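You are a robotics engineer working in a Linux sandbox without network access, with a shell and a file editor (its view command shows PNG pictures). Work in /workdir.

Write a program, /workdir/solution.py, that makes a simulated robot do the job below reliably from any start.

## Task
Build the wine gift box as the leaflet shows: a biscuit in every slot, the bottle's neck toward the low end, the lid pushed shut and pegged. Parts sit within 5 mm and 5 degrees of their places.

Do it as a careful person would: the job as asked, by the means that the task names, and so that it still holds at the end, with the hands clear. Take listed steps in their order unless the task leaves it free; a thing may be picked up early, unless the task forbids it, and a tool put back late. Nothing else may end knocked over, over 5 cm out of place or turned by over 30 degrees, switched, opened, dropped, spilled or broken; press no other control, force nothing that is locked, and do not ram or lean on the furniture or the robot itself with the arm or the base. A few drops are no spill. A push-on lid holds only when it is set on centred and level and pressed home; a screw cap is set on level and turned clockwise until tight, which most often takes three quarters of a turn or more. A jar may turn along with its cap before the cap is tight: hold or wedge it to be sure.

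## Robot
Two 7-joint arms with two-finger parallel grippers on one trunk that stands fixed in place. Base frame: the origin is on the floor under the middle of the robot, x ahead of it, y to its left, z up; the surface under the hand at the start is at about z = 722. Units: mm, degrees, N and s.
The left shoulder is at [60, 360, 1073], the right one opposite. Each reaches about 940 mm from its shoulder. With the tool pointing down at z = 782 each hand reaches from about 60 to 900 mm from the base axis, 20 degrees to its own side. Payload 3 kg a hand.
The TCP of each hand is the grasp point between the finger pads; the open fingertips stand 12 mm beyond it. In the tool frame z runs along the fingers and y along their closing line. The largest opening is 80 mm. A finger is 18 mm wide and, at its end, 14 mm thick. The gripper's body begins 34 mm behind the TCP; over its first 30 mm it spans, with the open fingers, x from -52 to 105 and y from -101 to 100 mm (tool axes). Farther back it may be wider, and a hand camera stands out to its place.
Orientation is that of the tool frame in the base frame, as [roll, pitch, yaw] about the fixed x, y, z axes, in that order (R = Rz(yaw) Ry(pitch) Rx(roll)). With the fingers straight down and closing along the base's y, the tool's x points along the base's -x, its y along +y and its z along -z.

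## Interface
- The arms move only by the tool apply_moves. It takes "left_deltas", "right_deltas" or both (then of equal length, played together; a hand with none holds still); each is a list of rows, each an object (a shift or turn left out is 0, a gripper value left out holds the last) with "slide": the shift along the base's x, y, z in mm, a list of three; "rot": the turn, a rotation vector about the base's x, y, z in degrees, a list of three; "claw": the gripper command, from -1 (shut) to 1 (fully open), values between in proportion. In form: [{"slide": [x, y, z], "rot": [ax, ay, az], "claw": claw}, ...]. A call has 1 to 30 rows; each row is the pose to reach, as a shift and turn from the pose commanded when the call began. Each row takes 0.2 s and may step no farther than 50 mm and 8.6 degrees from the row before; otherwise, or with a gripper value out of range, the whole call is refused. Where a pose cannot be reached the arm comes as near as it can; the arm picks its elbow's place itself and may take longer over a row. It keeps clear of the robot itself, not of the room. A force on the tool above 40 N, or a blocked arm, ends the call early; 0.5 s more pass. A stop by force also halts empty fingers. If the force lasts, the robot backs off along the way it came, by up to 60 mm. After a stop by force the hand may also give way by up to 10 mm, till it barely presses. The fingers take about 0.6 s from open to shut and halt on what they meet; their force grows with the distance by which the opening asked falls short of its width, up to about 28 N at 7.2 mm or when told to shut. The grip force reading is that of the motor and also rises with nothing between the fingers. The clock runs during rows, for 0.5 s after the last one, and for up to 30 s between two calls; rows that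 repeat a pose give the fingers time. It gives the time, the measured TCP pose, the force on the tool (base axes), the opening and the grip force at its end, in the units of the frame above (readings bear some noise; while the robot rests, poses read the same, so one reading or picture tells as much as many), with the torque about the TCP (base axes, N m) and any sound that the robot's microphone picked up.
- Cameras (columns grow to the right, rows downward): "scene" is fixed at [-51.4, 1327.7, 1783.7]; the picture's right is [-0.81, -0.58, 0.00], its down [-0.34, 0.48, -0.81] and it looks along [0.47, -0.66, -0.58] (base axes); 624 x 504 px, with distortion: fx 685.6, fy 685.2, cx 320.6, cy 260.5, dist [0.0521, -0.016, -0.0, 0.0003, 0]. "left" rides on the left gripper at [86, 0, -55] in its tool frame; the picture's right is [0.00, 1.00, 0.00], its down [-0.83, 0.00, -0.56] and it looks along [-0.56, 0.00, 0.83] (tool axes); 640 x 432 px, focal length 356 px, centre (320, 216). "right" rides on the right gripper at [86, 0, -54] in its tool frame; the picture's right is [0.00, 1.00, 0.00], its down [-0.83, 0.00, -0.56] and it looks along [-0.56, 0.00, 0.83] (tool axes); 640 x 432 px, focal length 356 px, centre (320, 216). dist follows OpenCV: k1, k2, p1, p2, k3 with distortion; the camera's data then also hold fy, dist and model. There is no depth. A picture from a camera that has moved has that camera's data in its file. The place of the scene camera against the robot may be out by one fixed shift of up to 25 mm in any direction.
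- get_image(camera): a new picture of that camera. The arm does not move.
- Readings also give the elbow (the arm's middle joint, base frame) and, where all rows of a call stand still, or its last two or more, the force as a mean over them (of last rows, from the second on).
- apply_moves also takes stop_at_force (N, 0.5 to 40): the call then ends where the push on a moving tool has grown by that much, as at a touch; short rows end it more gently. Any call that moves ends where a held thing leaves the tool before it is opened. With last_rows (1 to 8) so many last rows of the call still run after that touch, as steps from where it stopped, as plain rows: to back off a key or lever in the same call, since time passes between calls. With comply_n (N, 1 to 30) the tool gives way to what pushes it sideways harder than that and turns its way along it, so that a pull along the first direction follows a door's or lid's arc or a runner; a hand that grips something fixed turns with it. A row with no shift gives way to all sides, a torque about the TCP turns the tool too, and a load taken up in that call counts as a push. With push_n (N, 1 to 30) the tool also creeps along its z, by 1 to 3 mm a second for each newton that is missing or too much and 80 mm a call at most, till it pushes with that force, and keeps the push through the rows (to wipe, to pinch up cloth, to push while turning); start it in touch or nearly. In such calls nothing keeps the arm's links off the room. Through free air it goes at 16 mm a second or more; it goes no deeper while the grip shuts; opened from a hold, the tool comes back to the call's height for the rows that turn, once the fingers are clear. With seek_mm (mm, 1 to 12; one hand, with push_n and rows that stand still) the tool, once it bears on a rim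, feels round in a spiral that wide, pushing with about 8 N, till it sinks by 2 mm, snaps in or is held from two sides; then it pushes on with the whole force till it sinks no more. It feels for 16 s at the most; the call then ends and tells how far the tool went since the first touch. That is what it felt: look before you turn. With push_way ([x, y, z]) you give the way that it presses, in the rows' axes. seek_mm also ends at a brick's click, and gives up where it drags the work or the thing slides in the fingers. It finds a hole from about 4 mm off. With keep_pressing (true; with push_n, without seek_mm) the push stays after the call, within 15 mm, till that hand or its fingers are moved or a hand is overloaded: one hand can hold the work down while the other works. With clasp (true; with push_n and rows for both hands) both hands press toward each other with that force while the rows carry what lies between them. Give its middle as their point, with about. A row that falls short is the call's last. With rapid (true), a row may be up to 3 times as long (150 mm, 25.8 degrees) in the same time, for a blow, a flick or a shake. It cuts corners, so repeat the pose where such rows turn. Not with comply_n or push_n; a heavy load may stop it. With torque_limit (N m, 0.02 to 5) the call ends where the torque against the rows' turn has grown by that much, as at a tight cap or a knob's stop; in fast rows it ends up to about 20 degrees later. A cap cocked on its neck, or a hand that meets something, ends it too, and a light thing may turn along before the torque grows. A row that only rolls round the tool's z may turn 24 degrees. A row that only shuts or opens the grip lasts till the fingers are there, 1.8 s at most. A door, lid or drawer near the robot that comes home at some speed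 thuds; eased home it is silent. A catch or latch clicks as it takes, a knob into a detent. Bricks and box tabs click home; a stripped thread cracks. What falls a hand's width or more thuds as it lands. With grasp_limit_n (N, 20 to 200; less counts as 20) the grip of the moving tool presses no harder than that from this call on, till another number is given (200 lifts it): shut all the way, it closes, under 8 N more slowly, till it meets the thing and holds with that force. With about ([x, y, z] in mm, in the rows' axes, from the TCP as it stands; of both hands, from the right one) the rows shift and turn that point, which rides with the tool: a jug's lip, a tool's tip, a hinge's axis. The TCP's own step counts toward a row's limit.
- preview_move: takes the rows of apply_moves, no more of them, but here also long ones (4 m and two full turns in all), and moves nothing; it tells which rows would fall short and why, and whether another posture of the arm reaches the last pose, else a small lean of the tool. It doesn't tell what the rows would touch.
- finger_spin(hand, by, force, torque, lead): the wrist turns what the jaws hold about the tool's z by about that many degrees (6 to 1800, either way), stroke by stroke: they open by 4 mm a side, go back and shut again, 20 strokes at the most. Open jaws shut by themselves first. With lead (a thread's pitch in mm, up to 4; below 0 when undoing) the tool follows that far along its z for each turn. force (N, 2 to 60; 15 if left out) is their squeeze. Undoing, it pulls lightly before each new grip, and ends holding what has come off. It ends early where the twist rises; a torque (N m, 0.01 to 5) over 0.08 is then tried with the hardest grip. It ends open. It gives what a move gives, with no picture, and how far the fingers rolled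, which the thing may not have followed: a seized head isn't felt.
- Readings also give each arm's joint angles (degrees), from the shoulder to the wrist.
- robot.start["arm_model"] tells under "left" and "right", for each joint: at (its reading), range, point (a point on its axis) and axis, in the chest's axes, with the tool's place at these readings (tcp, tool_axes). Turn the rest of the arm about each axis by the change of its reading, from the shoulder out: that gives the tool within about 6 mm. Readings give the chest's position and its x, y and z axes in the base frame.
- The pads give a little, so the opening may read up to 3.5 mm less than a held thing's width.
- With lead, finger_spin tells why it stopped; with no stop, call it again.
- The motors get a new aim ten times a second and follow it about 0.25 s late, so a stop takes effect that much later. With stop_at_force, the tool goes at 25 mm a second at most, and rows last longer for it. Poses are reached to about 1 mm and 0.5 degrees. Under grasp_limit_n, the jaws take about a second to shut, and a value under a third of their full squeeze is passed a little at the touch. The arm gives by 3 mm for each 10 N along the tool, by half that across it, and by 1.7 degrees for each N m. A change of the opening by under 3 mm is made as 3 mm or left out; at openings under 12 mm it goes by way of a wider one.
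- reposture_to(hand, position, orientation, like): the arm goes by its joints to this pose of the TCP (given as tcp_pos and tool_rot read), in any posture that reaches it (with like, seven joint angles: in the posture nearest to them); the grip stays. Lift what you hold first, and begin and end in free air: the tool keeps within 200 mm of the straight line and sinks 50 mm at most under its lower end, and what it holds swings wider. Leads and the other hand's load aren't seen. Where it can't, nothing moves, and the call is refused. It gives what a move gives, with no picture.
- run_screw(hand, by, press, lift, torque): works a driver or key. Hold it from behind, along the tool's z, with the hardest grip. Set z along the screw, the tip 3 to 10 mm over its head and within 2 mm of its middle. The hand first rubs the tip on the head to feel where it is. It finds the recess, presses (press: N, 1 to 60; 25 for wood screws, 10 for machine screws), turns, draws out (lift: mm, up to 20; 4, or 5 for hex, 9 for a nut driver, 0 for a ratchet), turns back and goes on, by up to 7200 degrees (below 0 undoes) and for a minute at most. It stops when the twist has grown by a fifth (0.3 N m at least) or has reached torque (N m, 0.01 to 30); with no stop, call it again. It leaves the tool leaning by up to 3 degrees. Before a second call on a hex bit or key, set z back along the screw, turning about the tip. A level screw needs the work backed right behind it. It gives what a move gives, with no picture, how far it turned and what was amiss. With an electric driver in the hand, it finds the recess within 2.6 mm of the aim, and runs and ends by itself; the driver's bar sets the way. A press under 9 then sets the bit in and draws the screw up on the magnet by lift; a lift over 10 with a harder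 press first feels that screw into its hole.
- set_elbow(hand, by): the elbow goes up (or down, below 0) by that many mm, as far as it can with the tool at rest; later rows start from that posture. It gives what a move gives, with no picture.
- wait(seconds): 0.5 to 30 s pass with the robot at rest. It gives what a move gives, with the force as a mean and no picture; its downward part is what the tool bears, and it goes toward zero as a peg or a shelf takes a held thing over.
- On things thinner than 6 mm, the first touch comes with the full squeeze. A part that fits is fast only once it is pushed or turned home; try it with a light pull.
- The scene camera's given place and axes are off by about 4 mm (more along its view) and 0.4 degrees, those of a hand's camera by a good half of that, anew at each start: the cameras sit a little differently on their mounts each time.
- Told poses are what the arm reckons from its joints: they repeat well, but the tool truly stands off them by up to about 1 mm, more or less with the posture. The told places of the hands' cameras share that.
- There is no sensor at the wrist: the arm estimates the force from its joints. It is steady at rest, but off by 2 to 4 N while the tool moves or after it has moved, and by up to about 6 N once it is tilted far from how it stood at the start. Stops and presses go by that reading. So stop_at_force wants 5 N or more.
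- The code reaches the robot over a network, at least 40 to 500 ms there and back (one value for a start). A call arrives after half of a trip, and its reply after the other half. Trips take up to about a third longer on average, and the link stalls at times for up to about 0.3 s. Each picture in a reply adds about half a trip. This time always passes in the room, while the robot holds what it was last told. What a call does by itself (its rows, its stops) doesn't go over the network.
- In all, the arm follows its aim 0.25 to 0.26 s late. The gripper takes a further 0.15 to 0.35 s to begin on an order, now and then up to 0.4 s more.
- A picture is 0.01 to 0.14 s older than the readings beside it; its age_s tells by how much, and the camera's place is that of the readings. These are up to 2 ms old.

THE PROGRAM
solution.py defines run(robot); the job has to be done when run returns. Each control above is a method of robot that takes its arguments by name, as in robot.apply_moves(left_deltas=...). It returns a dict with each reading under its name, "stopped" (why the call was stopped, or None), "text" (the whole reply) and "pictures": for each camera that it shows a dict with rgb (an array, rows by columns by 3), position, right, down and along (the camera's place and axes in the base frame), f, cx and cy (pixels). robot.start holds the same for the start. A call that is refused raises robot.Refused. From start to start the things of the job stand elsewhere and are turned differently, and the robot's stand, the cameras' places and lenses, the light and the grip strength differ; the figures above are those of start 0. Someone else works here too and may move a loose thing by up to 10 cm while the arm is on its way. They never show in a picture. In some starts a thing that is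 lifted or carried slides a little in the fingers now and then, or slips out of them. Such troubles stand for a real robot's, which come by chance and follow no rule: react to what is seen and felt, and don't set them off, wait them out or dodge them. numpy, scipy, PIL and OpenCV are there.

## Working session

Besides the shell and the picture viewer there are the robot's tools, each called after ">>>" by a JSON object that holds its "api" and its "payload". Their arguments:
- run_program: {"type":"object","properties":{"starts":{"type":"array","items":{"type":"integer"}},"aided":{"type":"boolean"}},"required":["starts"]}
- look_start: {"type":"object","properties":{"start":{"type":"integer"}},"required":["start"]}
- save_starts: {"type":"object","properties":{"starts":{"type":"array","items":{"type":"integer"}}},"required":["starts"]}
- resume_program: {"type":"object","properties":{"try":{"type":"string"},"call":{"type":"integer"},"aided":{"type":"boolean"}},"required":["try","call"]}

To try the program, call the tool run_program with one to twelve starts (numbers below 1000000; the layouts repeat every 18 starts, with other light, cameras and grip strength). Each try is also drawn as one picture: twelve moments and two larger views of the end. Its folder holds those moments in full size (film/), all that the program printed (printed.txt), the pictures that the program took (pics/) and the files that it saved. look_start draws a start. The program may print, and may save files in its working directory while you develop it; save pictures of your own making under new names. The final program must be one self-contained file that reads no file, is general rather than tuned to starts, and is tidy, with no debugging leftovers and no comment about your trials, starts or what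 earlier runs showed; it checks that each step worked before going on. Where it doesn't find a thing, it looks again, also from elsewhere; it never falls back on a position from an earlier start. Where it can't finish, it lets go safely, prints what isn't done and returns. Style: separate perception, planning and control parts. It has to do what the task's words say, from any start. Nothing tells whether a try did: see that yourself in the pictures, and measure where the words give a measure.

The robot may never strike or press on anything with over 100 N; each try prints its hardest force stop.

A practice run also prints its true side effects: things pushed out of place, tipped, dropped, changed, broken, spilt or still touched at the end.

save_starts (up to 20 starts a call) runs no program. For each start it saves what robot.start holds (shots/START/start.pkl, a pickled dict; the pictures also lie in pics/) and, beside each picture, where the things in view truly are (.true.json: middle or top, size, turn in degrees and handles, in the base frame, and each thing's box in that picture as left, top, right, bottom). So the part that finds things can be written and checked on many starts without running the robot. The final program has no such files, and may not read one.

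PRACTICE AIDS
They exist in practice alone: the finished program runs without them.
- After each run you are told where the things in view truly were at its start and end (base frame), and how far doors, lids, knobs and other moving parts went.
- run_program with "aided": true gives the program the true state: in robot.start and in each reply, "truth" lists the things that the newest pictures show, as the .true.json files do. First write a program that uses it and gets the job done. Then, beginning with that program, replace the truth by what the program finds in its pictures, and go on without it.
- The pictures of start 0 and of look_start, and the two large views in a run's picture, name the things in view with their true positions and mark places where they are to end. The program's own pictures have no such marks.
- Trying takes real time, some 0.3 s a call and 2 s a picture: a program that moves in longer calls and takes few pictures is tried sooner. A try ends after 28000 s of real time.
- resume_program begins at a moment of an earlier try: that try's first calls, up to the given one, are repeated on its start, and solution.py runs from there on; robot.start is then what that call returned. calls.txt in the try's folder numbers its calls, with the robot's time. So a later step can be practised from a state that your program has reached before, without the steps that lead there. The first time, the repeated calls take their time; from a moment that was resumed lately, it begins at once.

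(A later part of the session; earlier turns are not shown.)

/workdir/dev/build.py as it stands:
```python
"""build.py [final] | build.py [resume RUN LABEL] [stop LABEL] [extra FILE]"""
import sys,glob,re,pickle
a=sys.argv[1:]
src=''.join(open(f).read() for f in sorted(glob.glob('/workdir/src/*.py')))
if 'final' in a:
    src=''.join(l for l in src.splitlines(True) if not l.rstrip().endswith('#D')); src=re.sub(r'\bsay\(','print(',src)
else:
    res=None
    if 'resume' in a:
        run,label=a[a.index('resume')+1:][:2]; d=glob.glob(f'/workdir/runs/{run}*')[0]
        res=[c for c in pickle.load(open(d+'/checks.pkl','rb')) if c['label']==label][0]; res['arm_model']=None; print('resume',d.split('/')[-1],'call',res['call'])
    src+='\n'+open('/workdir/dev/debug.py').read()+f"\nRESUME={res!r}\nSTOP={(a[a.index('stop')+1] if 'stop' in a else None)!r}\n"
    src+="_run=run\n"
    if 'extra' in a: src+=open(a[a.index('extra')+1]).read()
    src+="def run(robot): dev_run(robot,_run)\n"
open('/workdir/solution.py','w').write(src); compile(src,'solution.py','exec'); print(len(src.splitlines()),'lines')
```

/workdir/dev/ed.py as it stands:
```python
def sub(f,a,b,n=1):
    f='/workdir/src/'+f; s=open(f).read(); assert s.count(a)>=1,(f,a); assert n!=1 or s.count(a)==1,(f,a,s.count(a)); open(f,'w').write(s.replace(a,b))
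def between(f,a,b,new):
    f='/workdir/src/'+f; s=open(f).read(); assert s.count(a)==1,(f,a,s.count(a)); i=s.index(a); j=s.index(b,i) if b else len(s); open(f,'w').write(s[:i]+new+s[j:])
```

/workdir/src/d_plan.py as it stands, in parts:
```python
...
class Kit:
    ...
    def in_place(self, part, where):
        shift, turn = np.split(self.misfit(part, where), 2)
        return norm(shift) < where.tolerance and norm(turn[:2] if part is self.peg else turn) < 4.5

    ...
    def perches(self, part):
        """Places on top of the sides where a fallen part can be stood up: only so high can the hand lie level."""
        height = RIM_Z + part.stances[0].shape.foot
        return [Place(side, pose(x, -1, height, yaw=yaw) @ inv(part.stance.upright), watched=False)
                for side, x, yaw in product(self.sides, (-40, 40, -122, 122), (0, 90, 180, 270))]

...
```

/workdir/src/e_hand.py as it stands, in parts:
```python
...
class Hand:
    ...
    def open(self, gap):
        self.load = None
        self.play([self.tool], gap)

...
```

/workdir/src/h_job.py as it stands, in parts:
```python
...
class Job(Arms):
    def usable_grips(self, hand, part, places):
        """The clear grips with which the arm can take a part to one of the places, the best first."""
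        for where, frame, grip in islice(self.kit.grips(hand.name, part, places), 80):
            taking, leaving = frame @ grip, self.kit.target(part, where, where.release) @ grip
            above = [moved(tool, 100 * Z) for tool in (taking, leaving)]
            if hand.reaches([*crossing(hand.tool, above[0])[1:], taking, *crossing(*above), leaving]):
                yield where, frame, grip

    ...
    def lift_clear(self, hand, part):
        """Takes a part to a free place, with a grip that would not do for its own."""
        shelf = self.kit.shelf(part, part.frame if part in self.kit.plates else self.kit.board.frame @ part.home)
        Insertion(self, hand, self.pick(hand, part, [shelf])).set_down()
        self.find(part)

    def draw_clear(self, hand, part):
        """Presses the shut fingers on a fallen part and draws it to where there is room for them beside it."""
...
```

```bash
cd /workdir; grep -n "DROP\|>>\|find \|grip \|fit peg" runs/056_start91/log.txt | cut -c1-170 | sed -n '/DROP/,$p' | head -50
```

```text
121:   DROP neck yoke [779.07 190.8  850.27   0.1   -0.     0.2 ]
123:>> Trying again: let go.
129:   fit find neck yoke [779.61 190.46 827.46   0.02   0.14   0.21] 121/131
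130:   fit find neck yoke [777.   181.72 875.77  25.5   -0.81   1.31] 55/172
132:grip neck yoke [751.76 190.34 884.53   0.02   0.14   0.21] [751.64 117.87 808.73   0.    -0.     0.16]
268:grip bottle [682.93 -25.06 776.88   0.     0.     0.03] [778.83 229.85 800.5    0.     0.   -89.63]
281:   DROP bottle [729.64   5.55 814.65  -0.     0.2   -9.9 ]
283:>> Trying again: let go.
289:   fit find bottle [729.55  19.64 774.29   0.02  -4.03 -12.64] 90/101
291:grip bottle [677.22  31.38 778.06   0.02 -16.03 -12.65] [778.76 241.09 800.03   0.   -12.   -89.63]
343:grip lid [ 790.99 -145.01  768.88    0.      0.      0.03] [779.83 -35.86 848.21   0.     0.   -89.85]
493:grip peg [568.63 294.8  765.64  -0.    -0.     0.  ] [779.1   53.82 849.29  -0.    -0.     0.19]
497:   fit peg [ 0.14  0.3  -0.42 -0.    0.    0.  ] 22/22
507:   DROP peg [744.97 100.05 857.72   0.1    0.    -0.  ]
509:>> Trying again: let go.
515:   fit peg [745.18  99.99 833.05   0.     0.     0.  ] 39/42
516:   fit peg lying [756.92  96.76 841.42  -0.     0.   -95.48] 24/43
518:grip peg [745.18  99.99 864.05   0.     0.     0.  ] [779.1   53.82 849.29  -0.    -0.     0.19]
522:   fit peg [ 0.13 -0.15 -0.37 -0.    0.    0.  ] 22/22
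531:   DROP peg [790.11 150.31 857.98   0.2   -0.     0.  ]
533:>> Trying again: let go.
539:   fit peg [812.19 149.9  817.66  -0.     0.     0.  ] 22/40
540:   fit peg lying [812.23 150.42 841.83   0.    -0.   179.05] 30/39
542:grip peg [812.23 150.42 847.43   0.    -0.   179.05] [718.24 229.91 866.5  -72.8   89.8  107.48]
547:   fit peg [-0.72 -0.48 -0.15  0.   -0.    0.43] 17/20
567:   fit peg [725.19 229.72 842.22   0.     0.     0.  ] 38/42
568:   fit peg lying [739.02 243.94 841.45  -0.    -0.     2.9 ] 22/41
570:grip peg [725.19 229.72 873.22   0.     0.     0.  ] [779.1   53.82 849.29  -0.    -0.     0.19]
574:   fit peg [ 0.31  0.2  -0.32 -0.    0.    0.  ] 20/22
652:   fit peg [-0.34  0.51 -0.63 -0.01 -0.    0.  ] 53/60
655:>> The box is built.
```

View /workdir/runs/056_start91/film.png

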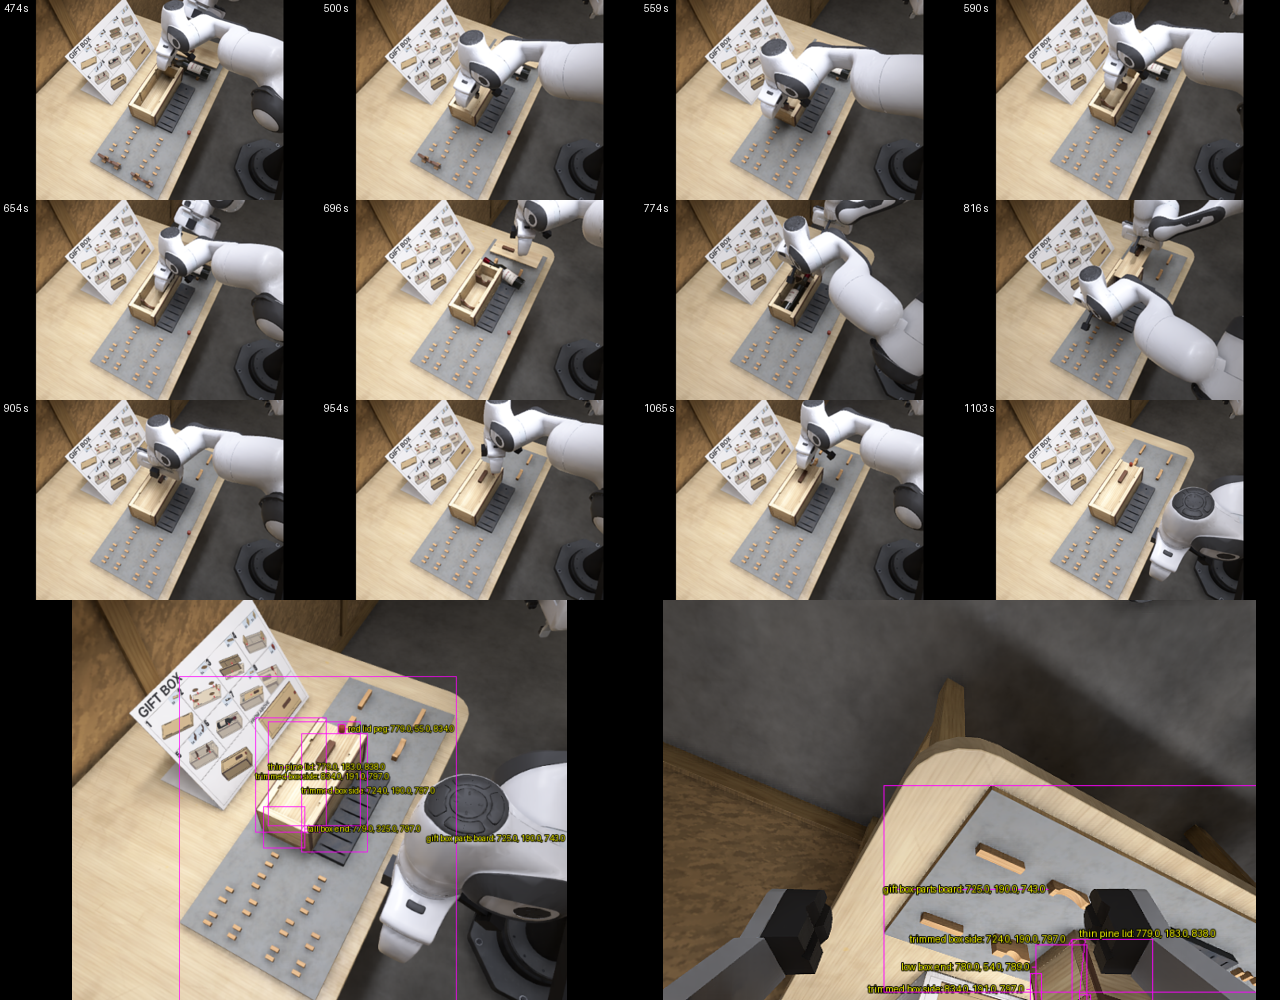

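```bash
cd /workdir; diff -ru old/src_ctx13_start src | grep -v "^diff\|^---" | cut -c1-130; python3 dev/build.py final; python3 -m pyflakes solution.py 2>&1 | head; awk 'length>120' solution.py | head; grep -n "#D\|log(\|show(\|truth\|keep(\|trace(" solution.py | head
```

```text
+++ src/b_shapes.py	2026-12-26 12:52:57.159296487 +0000
@@ -293,7 +293,7 @@
     shape.block(span(23), span(101), (-70, -32))
     shape.block(span(32), span(101), (-115, -70))
     shape.block((-53, -23), span(18), (-85, -32))
-    shape.block((55, 106), span(19), (-100, -32))
+    shape.block((23, 106), span(19), (-100, -32))
     shape.block(span(60), span(60), (-270, -115))
     return shape
 
+++ src/c_vision.py	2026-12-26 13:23:37.076905956 +0000
@@ -56,13 +56,6 @@
         view.rgb = np.dstack([100 * red / blue] * 3)
         return view
 
-    def ruddy(self):
-        """The view with a picture in which only walnut and red things show."""
-        view = copy(self)
-        red, green, _ = np.moveaxis(cv2.GaussianBlur(self.rgb, (0, 0), 0.7), -1, 0)
-        view.rgb = np.dstack([np.clip(60000 * (red - green) / (green + 6) / (green + 40) - 130, 0, 150) + 60] * 3)
-        return view
-
     def hidden(self, points, bodies):
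         """Which points lie behind a hand or one of these (shape, pose) bodies."""
         covered = np.zeros(len(points), bool)
@@ -316,6 +309,14 @@
     return wide if merit(wide) > 1.25 * merit(close) + 2 and wide.support > close.support + 0.1 else close
 
 
+def looks_walnut(views, shape, frame, others):
+    """Whether the pictures are mostly reddish brown where they would show this posed shape."""
+    points = place(frame, np.concatenate([np.linspace(low, high, 7)[2:-2] for _, low, high in shape.blocks]))
+    seen = [view.colours(view.project(points))[view.shows(points) & ~view.hidden(points, others)] for view in views]
+    red, green, blue = np.concatenate(seen).T
+    return np.sum((red > 1.2 * green) & (red - green > 0.5 * (red - blue))) > max(len(red) / 2, 5)
+
+
 def patches(view, mask, z, areas, longest):
     """The pose at this height, along its length, of each patch of a mask that has a fitting size, and its pixels."""
     count, labels = cv2.connectedComponents(mask.astype(np.uint8))
+++ src/d_plan.py	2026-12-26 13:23:37.077629282 +0000
@@ -167,8 +167,8 @@
                                                 ("neck yoke", NECK_YOKE, 1, -28, 57))]
         for yoke in self.yokes:
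             yoke.stances.append(flat_stance(yoke.shape))
-        self.bottle = Part("bottle", pose(0, -215, 35), [Stance(BOTTLE, [tool_pose(-42, 0, 8)], 57)],
-                           Place(box, pose(1.5, 0, 40.4), (78,), 34), easing=2.5)
+        stances = [Stance(BOTTLE, [tool_pose(-42, 0, 8)], 57, leeway=np.outer((-10, 10, -20, 20), X))]
+        self.bottle = Part("bottle", pose(0, -215, 35), stances, Place(box, pose(1.5, 0, 40.4), (78,), 34), easing=2.5)
         self.lid = Part("lid", pose(0, -335, 14), [Stance(LID, [tool_pose(66, 0, 21)], 18)],
                         Place(box, pose(LID_X, 0, GROOVE_Z[0])))
         stances = [Stance(PEG, [tool_pose(z=31)], 15.8, (0, -30, 30, -60, 60, -90, 90, -120, -150, 180)),
@@ -215,11 +215,23 @@
         board = self.board.frame[2, 3]
         return board - BOARD_THICKNESS, board, board + (RACK_HEIGHT + BOTTOM_THICKNESS) / 2
 
-    def resting_poses(self, views, whole, shape, middle, others):
-        """The likely poses round a point of a whole that rests on this shape, on a surface or on the low holders."""
-        return [guess for z in (*self.surfaces(), self.board.frame[2, 3] + HOLDER_HEIGHT - 2)
-                for guess in candidates(views, whole, np.r_[middle[:2], z + shape.foot], 140, 2.5, 20)
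-                if -4 < headroom(place(guess, shape.hull()), others, -2.5) < 20]
+    def ledges(self, part):
+        """The heights on the box at which the peg, or a yoke with its foot or its ears, may come to rest."""
+        heights = (RIM_Z, GROOVE_Z[0] + 6) if part is self.peg else (RIM_Z, RIM_Z - EAR_Z) if part in self.yokes else ()
+        return [self.bottom.frame[2, 3] + height for height in heights if self.sides[0].seated]
+
+    def resembles(self, views, part, shape, frame):
+        """Whether the colours at this pose suit the part. Only those of the yokes stand out enough to tell."""
+        return part not in self.yokes or looks_walnut(views, shape, frame, self.bodies(part))
+
+    def resting_poses(self, views, part, whole, shape, middle):
+        """The likely poses round a point of a part that looks like the whole and rests on this shape."""
+        others, hull = self.bodies(*self.joined(part)), shape.hull()
+        for z in (*self.surfaces(), self.board.frame[2, 3] + HOLDER_HEIGHT - 2, *self.ledges(part)):
+            guesses = candidates(views, whole, np.r_[middle[:2], z + shape.foot], 140, 2.5, 150)
+            for guess in islice((guess for guess in guesses if self.resembles(views, part, shape, guess)), 20):
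+                if headroom(place(guess, hull), others, -2.5) > -4 and headroom(place(guess, hull), others, 0) < 20:
+                    yield guess
 
     def walls(self, x, z):
         """The points of the far and the near side's inner faces at this place along the box, in the box's frame."""
+++ src/f_eyes.py	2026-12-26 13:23:37.078013909 +0000
@@ -143,15 +143,19 @@
             surfaces = [*kit.surfaces(), *(hint[2, 3] - BISCUIT.foot for hint in hints)]
             known = [other.frame for other in kit.biscuits if other is not part]
             return biscuit_fits(views, middle, surfaces, known, others)
-        resting = kit.resting_poses(views, whole, part.shape, middle, others)
+
+        def best(shape, guesses, spread):
+            fits = [fit_shape(views, shape, guess, spread, others) for guess in guesses]
+            likely = [fit for fit in fits if kit.resembles(views, part, shape, fit.frame)]
+            return max(likely, key=merit, default=Fit(part.frame))
+
+        resting = kit.resting_poses(views, part, whole, part.shape, middle)
         leaning = [hint @ pose(roll=roll) for hint in hints for roll in (0, -11, 11)]
-        fits = [max(best_fit(views, whole, resting, (4, 4, 4, 3, 2, 4), others),
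-                    best_fit(views, whole, leaning, (6, 6, 4, 6, 3, 3), others), key=merit)]
+        fits = [max(best(whole, resting, (4, 4, 4, 3, 2, 4)), best(whole, leaning, (6, 6, 4, 6, 3, 3)), key=merit)]
         for flat in (stance.shape for stance in part.stances[1:]):
-            resting = kit.resting_poses(views, flat, flat, middle, others)
-            lying = best_fit(views, flat, resting, (4, 4, 5, 14, 8, 4), others)
+            lying = best(flat, kit.resting_poses(views, part, flat, flat, middle), (4, 4, 5, 14, 8, 4))
             propped = [moved(lying.frame, rise * Z) @ pose(roll=roll) for rise in (0, 8) for roll in (-20, 20, 40)]
-            fits.append(max(lying, best_fit(views, flat, propped, (4, 6, 6, 12, 6, 4), others), key=merit))
+            fits.append(max(lying, best(flat, propped, (4, 6, 6, 12, 6, 4)), key=merit))
         return fits
 
     def find(self, part, hints=()):
@@ -193,7 +197,7 @@
         kit, peg = self.kit, self.kit.peg
         others, points = kit.bodies(peg), [hint[:3, 3] for hint in hints]
         under = [point - headroom(point[None], others, 0) * Z for point in points]
-        surfaces = [*kit.surfaces(), *(point[2] for point in (*points, *under))]
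+        surfaces = [*kit.surfaces(), *kit.ledges(peg), *(point[2] for point in (*points, *under))]
         for middle in chain(under, self.red_places(views)):
             standing, lying = peg_fits(list(islice(self.look_round(middle, 170), 2)), middle, surfaces, others)
             show("peg", standing); show("peg lying", lying); truth("peg")  #D
+++ src/h_job.py	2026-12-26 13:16:13.125401211 +0000
@@ -95,12 +95,23 @@
         self.put(part, self.kit.shelf(part, part.frame))
 
     def make_room(self, hand, part, where):
-        """Sets aside what keeps the hand from a part, which may have been leaning on it."""
-        for other in self.kit.hindrances(hand.name, part, where):
+        """Sets aside what keeps the hand from a part, or else moves the part itself to where the hand has room."""
+        kit = self.kit
+        for other in kit.hindrances(hand.name, part, where):
             self.set_aside(other)
             self.find(part)
-        if part.fallen and not any(self.usable_grips(hand, part, self.kit.perches(part))):
+        if part.fallen and not any(self.usable_grips(hand, part, kit.perches(part))):
             self.draw_clear(hand, part)
+        if part.fallen or part in kit.biscuits or kit.in_place(part, where):
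+            return
+        if not any(self.usable_grips(hand, part, [where])):
+            self.lift_clear(hand, part)
+
+    def lift_clear(self, hand, part):
+        """Takes a part to a free place, with a grip that would not do for its own."""
+        shelf = self.kit.shelf(part, part.frame if part in self.kit.plates else self.kit.board.frame @ part.home)
+        Insertion(self, hand, self.pick(hand, part, [shelf])).set_down()
+        self.find(part)
 
     def draw_clear(self, hand, part):
         """Presses the shut fingers on a fallen part and draws it to where there is room for them beside it."""
2034 lines
python3.13: No module named pyflakes
644:    shade = gaussian_filter(np.log(view.colours(view.project(points)).mean(-1) + 25), 0.8)
```

```bash
cd /workdir; python3 - <<'E'
exec(open('/workdir/dev/ed.py').read())
between('h_job.py','''        if part.fallen and not any(self.usable_grips(hand, part, kit.perches(part))):''','    def lift_clear','''        if part.fallen:
            if not any(self.usable_grips(hand, part, kit.perches(part))):
                self.draw_clear(hand, part)
        elif not (part in kit.biscuits or kit.in_place(part, where) or any(self.usable_grips(hand, part, [where]))):
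            self.lift_clear(hand, part)

''')
E
grep -n "near side slipped" -B8 -A3 runs/051_start49/log.txt | cut -c1-260; echo; grep -H "slipped" runs/0{19,2[0-9],3[0-9],48}_*/printed.txt 2>/dev/null | sed 's/Trying again: //;s/printed.txt://;s/runs\///;s/ out of the fingers.//' | grep -v "^030\|^033\|^034\|^035\|^032" | awk '{printf "%s; ", $0}' | fold -w 200
```

```text
319-#217 t349.6 l n2 [  1.65   0.18 -19.27] [ 0.   -0.    0.09]   -> [680.  667.7 817.1] lag [-0.2 -0.7  0.2] [ 179.9    0.  -179.9] F [ 0.4 -1.6  1.9] T [ 0.12 -0.16  0.13] gap 39.8 0.1 q4,7 92.2 -24.9  
320-#218 t351.4 l n6 [ -0.   0. -16.] [ 0. -0. -0.]  {'stop_at_force': 12} -> [680.  667.6 801. ] lag [-0.2 -0.8  0.1] [ 179.9    0.  -179.9] F [-0.1 -0.5  1.2] T [-0.02 -0.14  0.14] gap 39.8 0.2 q4,7 91.8 -24.9  
321-#219 t352.6 l n1 [0. 0. 0.] [0. 0. 0.] -1.0  -> [680.8 668.2 801.3] lag [ 0.6 -0.2  0.4] [ 179.9    0.  -179.9] F [-0.7 -0.8  0.4] T [ 0.02 -0.24  0.08] gap 17.9 24.5 q4,7 91.6 -24.9  
322-#220 t353.5 l n2 [0. 0. 0.] [0. 0. 0.]   -> [680.8 668.2 801.3] lag [ 0.6 -0.2  0.4] [ 179.9    0.  -179.9] F [-0.6 -1.1  0.4] T [ 0.04 -0.18  0.07] gap 17.9 25.0 q4,7 91.5 -24.9  
323-#221 t355.3 l n6 [ 0.  0. 25.] [0. 0. 0.]   -> [680.1 668.1 825.7] lag [-0.1 -0.3 -0.2] [ 179.9    0.  -179.9] F [ 0.2 -2.6 -1.4] T [ 0.21 -0.17 -0.12] gap 17.6 25.0 q4,7 92.4 -25.0  
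324-#222 t362.9 l n30 [  20.03 -227.45  115.65] [ -0.    -0.   -42.53]   -> [700.1 440.4 941.5] lag [-0.1 -0.6 -0.1] [179.8   0.  137.6] F [ 0.8 -0.9 -2. ] T [-0.07 -0.02 -0.12] gap 17.6 25.3 q4,7 104.3 -44.2  
325-#223 t364.5 l n30 [  22.25 -252.72  -61.73] [ -0.    -0.   -47.26]   -> [705.9 368.7 941.5] lag [0. 0. 0.] [179.8  -0.1 124.4] F [ 0.  -0.1  1.6] T [ 0.02 -0.13  0.03] gap 0.0 19.6 q4,7 104.0 -49.7 stopped in row 6 (left hand): the held thing left the tool
326-   TEXT left joints allow a turn about the tool's z of: [180.0, -180.0] | stopped in row 6 (left hand): the held thing left the tool; the commanded pose is now the measured one
327:>> Trying again: the near side slipped out of the fingers.
328-#224 t366.3 l n6 [ 0.  0. 30.] [0. 0. 0.]   -> [706.  368.3 971.5] lag [ 0.1 -0.4  0. ] [179.9   0.  124.4] F [ 1.2 -1.7  0.8] T [0.11 0.12 0.01] gap 0.0 19.6 q4,7 102.8 -50.5  
329-#226 t369.9 l n13 [-38.97   0.6    7.22] [ 1.68  3.7  56.49] 1.0  -> [666.8 369.2 978.6] lag [-0.1 -0.1 -0.1] [-180.    -3.9 -179.1] F [ 0.7 -1.5  0.2] T [ 0.17 -0.23  0.07] gap 80.0 0.1 q4,7 108.4 2.7  
330-#227 picture 55 left

019_start17/the neck yoke slipped out of the fingers; 019_start8/the biscuit 6 slipped out of the fingers; 020_start8/the near side slipped; 023_start21/the biscuit 1 slipped; 025_start29/the far side
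 slipped; 025_start33/the far side slipped; 025_start33/the low end slipped; 025_start36/the low end slipped; 026_start38/the near side slipped; 026_start38/the far side slipped; 026_start38/the near 
side slipped; 026_start38/the tall end slipped; 026_start39/the bottle slipped; 026_start39/the lid slipped; 026_start40/the near side slipped; 026_start41/the biscuit 1 slipped; 026_start41/the biscu
it 2 slipped; 026_start42/the biscuit 1 slipped; 026_start43/the tall end slipped; 026_start44/the bottle slipped; 026_start44/the lid slipped; 026_start45/the tall end slipped; 026_start45/the low en
d slipped; 026_start45/the body yoke slipped; 026_start45/the neck yoke slipped; 026_start45/the bottle slipped; 026_start45/the lid slipped; 026_start46/the near side slipped; 026_start47/the tall en
d slipped; 026_start47/the low end slipped; 026_start47/the body yoke slipped; 026_start47/the neck yoke slipped; 026_start47/the bottle slipped; 026_start47/the lid slipped; 026_start48/the tall end 
slipped; 026_start48/the low end slipped; 026_start49/the bottle slipped; 028_start50/the biscuit 1 slipped; 028_start51/the biscuit 1 slipped; 028_start52/the biscuit 1 slipped; 028_start53/the biscu
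it 1 slipped; 028_start53/the biscuit 2 slipped; 028_start54/the biscuit 1 slipped; 028_start54/the biscuit 2 slipped; 028_start54/the biscuit 3 slipped; 028_start54/the biscuit 4 slipped; 028_start54
/the biscuit 5 slipped; 028_start54/the biscuit 6 slipped; 028_start55/the biscuit 1 slipped; 028_start55/the biscuit 2 slipped; 028_start55/the biscuit 3 slipped; 028_start55/the biscuit 4 slipped; 0
29_start56/the biscuit 1 slipped; 029_start56/the biscuit 2 slipped; 029_start56/the biscuit 3 slipped; 029_start56/the biscuit 4 slipped; 029_start56/the biscuit 5 slipped; 029_start56/the biscuit 6 
slipped; 029_start57/the biscuit 1 slipped; 029_start57/the biscuit 2 slipped; 029_start57/the biscuit 3 slipped; 029_start57/the biscuit 4 slipped; 029_start57/the biscuit 5 slipped; 029_start58/the 
biscuit 1 slipped; 029_start58/the biscuit 2 slipped; 029_start59/the biscuit 1 slipped; 029_start59/the biscuit 2 slipped; 029_start59/the biscuit 2 slipped; 029_start60/the biscuit 1 slipped; 029_st
art60/the biscuit 2 slipped; 029_start60/the biscuit 3 slipped; 029_start60/the biscuit 4 slipped; 029_start60/the biscuit 5 slipped; 029_start60/the biscuit 6 slipped; 029_start61/the biscuit 1 slipp
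ed; 029_start61/the biscuit 2 slipped; 029_start61/the biscuit 3 slipped; 029_start61/the biscuit 4 slipped; 029_start61/the biscuit 5 slipped; 031_start71/the biscuit 4 slipped; 031_start71/the neck 
yoke slipped; 031_start74/the biscuit 5 slipped; 031_start77/the low end slipped; 031_start77/the body yoke slipped; 031_start77/the body yoke slipped; 031_start79/the biscuit 3 slipped; 036_start106/
the low end slipped; 036_start108/the lid slipped; 036_start109/the biscuit 6 slipped; 036_start109/the neck yoke slipped; 036_start111/the near side slipped; 038_start83/the biscuit 6 slipped; 038_st
art86/the body yoke slipped; 038_start86/the neck yoke slipped; 039_start114/the far side slipped; 039_start115/the body yoke slipped; 039_start118/the far side slipped; 039_start121/the low end slipp
ed; 048_start126/the bottle slipped; 048_start130/the tall end slipped; 
```

```bash
cd /workdir && python3 dev/build.py final && wc solution.py && diff <(cat old/final_048.py) solution.py | head -400
```

```text
2033 lines
  2033  12073 101046 solution.py
214c214
< HALF_LENGTH, HALF_WIDTH, LID_HALF_LENGTH = 143.0, 61.0, 135.0
---
> HALF_LENGTH, HALF_WIDTH, LID_HALF_LENGTH, BOARD_HALF_WIDTH = 143.0, 61.0, 135.0, 160.0
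222,223c222,223
<     shape.top(span(160), span(400), 0, DARK)
<     shape.block(span(160), span(400), (-BOARD_THICKNESS, 0))
---
>     shape.top(span(BOARD_HALF_WIDTH), span(400), 0, DARK)
>     shape.block(span(BOARD_HALF_WIDTH), span(400), (-BOARD_THICKNESS, 0))
379c379
<     shape.block((55, 106), span(19), (-100, -32))
---
>     shape.block((23, 106), span(19), (-100, -32))
707a708,715
> def looks_walnut(views, shape, frame, others):
>     """Whether the pictures are mostly reddish brown where they would show this posed shape."""
>     points = place(frame, np.concatenate([np.linspace(low, high, 7)[2:-2] for _, low, high in shape.blocks]))
>     seen = [view.colours(view.project(points))[view.shows(points) & ~view.hidden(points, others)] for view in views]
>     red, green, blue = np.concatenate(seen).T
>     return np.sum((red > 1.2 * green) & (red - green > 0.5 * (red - blue))) > max(len(red) / 2, 5)
> 
> 
936,937c944,945
<         self.bottle = Part("bottle", pose(0, -215, 35), [Stance(BOTTLE, [tool_pose(-42, 0, 8)], 57)],
<                            Place(box, pose(1.5, 0, 40.4), (78,), 34), easing=2.5)
---
>         stances = [Stance(BOTTLE, [tool_pose(-42, 0, 8)], 57, leeway=np.outer((-10, 10, -20, 20), X))]
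>         self.bottle = Part("bottle", pose(0, -215, 35), stances, Place(box, pose(1.5, 0, 40.4), (78,), 34), easing=2.5)
984,988c992,1008
<     def resting_poses(self, views, whole, shape, middle, others):
<         """The likely poses round a point of a whole that rests on this shape, on a surface or on the low holders."""
<         return [guess for z in (*self.surfaces(), self.board.frame[2, 3] + HOLDER_HEIGHT - 2)
<                 for guess in candidates(views, whole, np.r_[middle[:2], z + shape.foot], 140, 2.5, 20)
<                 if -4 < headroom(place(guess, shape.hull()), others, -2.5) < 20]
---
>     def ledges(self, part):
>         """The heights on the box at which the peg, or a yoke with its foot or its ears, may come to rest."""
>         heights = (RIM_Z, GROOVE_Z[0] + 6) if part is self.peg else (RIM_Z, RIM_Z - EAR_Z) if part in self.yokes else ()
>         return [self.bottom.frame[2, 3] + height for height in heights if self.sides[0].seated]
> 
>     def resembles(self, views, part, shape, frame):
>         """Whether the colours at this pose suit the part. Only those of the yokes stand out enough to tell."""
>         return part not in self.yokes or looks_walnut(views, shape, frame, self.bodies(part))
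> 
>     def resting_poses(self, views, part, whole, shape, middle):
>         """The likely poses round a point of a part that looks like the whole and rests on this shape."""
>         others, hull = self.bodies(*self.joined(part)), shape.hull()
>         for z in (*self.surfaces(), self.board.frame[2, 3] + HOLDER_HEIGHT - 2, *self.ledges(part)):
>             guesses = candidates(views, whole, np.r_[middle[:2], z + shape.foot], 140, 2.5, 150)
>             for guess in islice((guess for guess in guesses if self.resembles(views, part, shape, guess)), 20):
>                 if headroom(place(guess, hull), others, -2.5) > -4 and headroom(place(guess, hull), others, 0) < 20:
>                     yield guess
1068c1088
<         """The loose parts that have to be set aside, and can be, before the hand has room to take this part."""
---
>         """The loose parts that have to be set aside, and can be, before the hand has room to take this part there."""
1073c1093
<         needed = place(moved(part.frame, 3 * Z), part.shape.hull(3))
---
>         needed, margin = place(moved(part.frame, 3 * Z), part.shape.hull(3)), 40
1075,1076c1095,1097
<             needed = place(frame @ grip, hand_shape(part.opening).hull())
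<         return [other for other in loose if headroom(needed, [(other.shape, other.frame)], 2) < 0.8
---
>             frames = [frame] if part.fallen else [frame, self.target(part, where, where.release)]
>             needed, margin = np.concatenate([place(one @ grip, hand_shape(part.opening).hull()) for one in frames]), 2
>         return [other for other in loose if headroom(needed, [(other.shape, other.frame)], margin) < 0.8
1088,1089c1109,1112
<             reached = (replace(part, frame=moved(flat, shift + 2 * way)) for way in (X, -X, Y, -Y))
<             if (all(headroom(place(frame, outline), others, 0) > -2.5 for frame in (moved(flat, shift), *passed))
---
>             goal = moved(flat, shift)
>             reached = (replace(part, frame=moved(goal, 2 * way)) for way in (X, -X, Y, -Y))
>             if (offset(self.board.frame, goal)[0] > -BOARD_HALF_WIDTH       # the table's edge is near on that side
>                     and all(headroom(place(frame, outline), others, 0) > -2.5 for frame in (goal, *passed))
1392c1415,1421
<         resting = kit.resting_poses(views, whole, part.shape, middle, others)
---
> 
>         def best(shape, guesses, spread):
>             fits = [fit_shape(views, shape, guess, spread, others) for guess in guesses]
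>             likely = [fit for fit in fits if kit.resembles(views, part, shape, fit.frame)]
>             return max(likely, key=merit, default=Fit(part.frame))
> 
>         resting = kit.resting_poses(views, part, whole, part.shape, middle)
1394,1395c1423
<         fits = [max(best_fit(views, whole, resting, (4, 4, 4, 3, 2, 4), others),
<                     best_fit(views, whole, leaning, (6, 6, 4, 6, 3, 3), others), key=merit)]
---
>         fits = [max(best(whole, resting, (4, 4, 4, 3, 2, 4)), best(whole, leaning, (6, 6, 4, 6, 3, 3)), key=merit)]
1397,1398c1425
<             resting = kit.resting_poses(views, flat, flat, middle, others)
<             lying = best_fit(views, flat, resting, (4, 4, 5, 14, 8, 4), others)
---
>             lying = best(flat, kit.resting_poses(views, part, flat, flat, middle), (4, 4, 5, 14, 8, 4))
1400c1427
<             fits.append(max(lying, best_fit(views, flat, propped, (4, 6, 6, 12, 6, 4), others), key=merit))
---
>             fits.append(max(lying, best(flat, propped, (4, 6, 6, 12, 6, 4)), key=merit))
1440c1467
<         surfaces = [*kit.surfaces(), *(point[2] for point in (*points, *under))]
---
>         surfaces = [*kit.surfaces(), *kit.ledges(peg), *(point[2] for point in (*points, *under))]
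1871,1872c1898,1900
<         """Sets aside what keeps the hand from a part, which may have been leaning on it."""
<         for other in self.kit.hindrances(hand.name, part, where):
---
>         """Sets aside what keeps the hand from a part, or else moves the part itself to where the hand has room."""
>         kit = self.kit
>         for other in kit.hindrances(hand.name, part, where):
1875,1876c1903,1913
<         if part.fallen and not any(self.usable_grips(hand, part, self.kit.perches(part))):
<             self.draw_clear(hand, part)
---
>         if part.fallen:
>             if not any(self.usable_grips(hand, part, kit.perches(part))):
>                 self.draw_clear(hand, part)
>         elif not (part in kit.biscuits or kit.in_place(part, where) or any(self.usable_grips(hand, part, [where]))):
>             self.lift_clear(hand, part)
> 
>     def lift_clear(self, hand, part):
>         """Takes a part to a free place, with a grip that would not do for its own."""
>         shelf = self.kit.shelf(part, part.frame if part in self.kit.plates else self.kit.board.frame @ part.home)
>         Insertion(self, hand, self.pick(hand, part, [shelf])).set_down()
>         self.find(part)
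```

```bash
cd /workdir && cp solution.py old/final_057.py && rm -rf old/src_ctx13 && cp -r src old/src_ctx13 && python3 -m pyflakes solution.py; python3 -c "import ast;ast.parse(open('solution.py').read())"; awk 'length>120' solution.py | wc -l; grep -n '#D' solution.py | wc -l
```

```text
0
0
python3.13: No module named pyflakes
```

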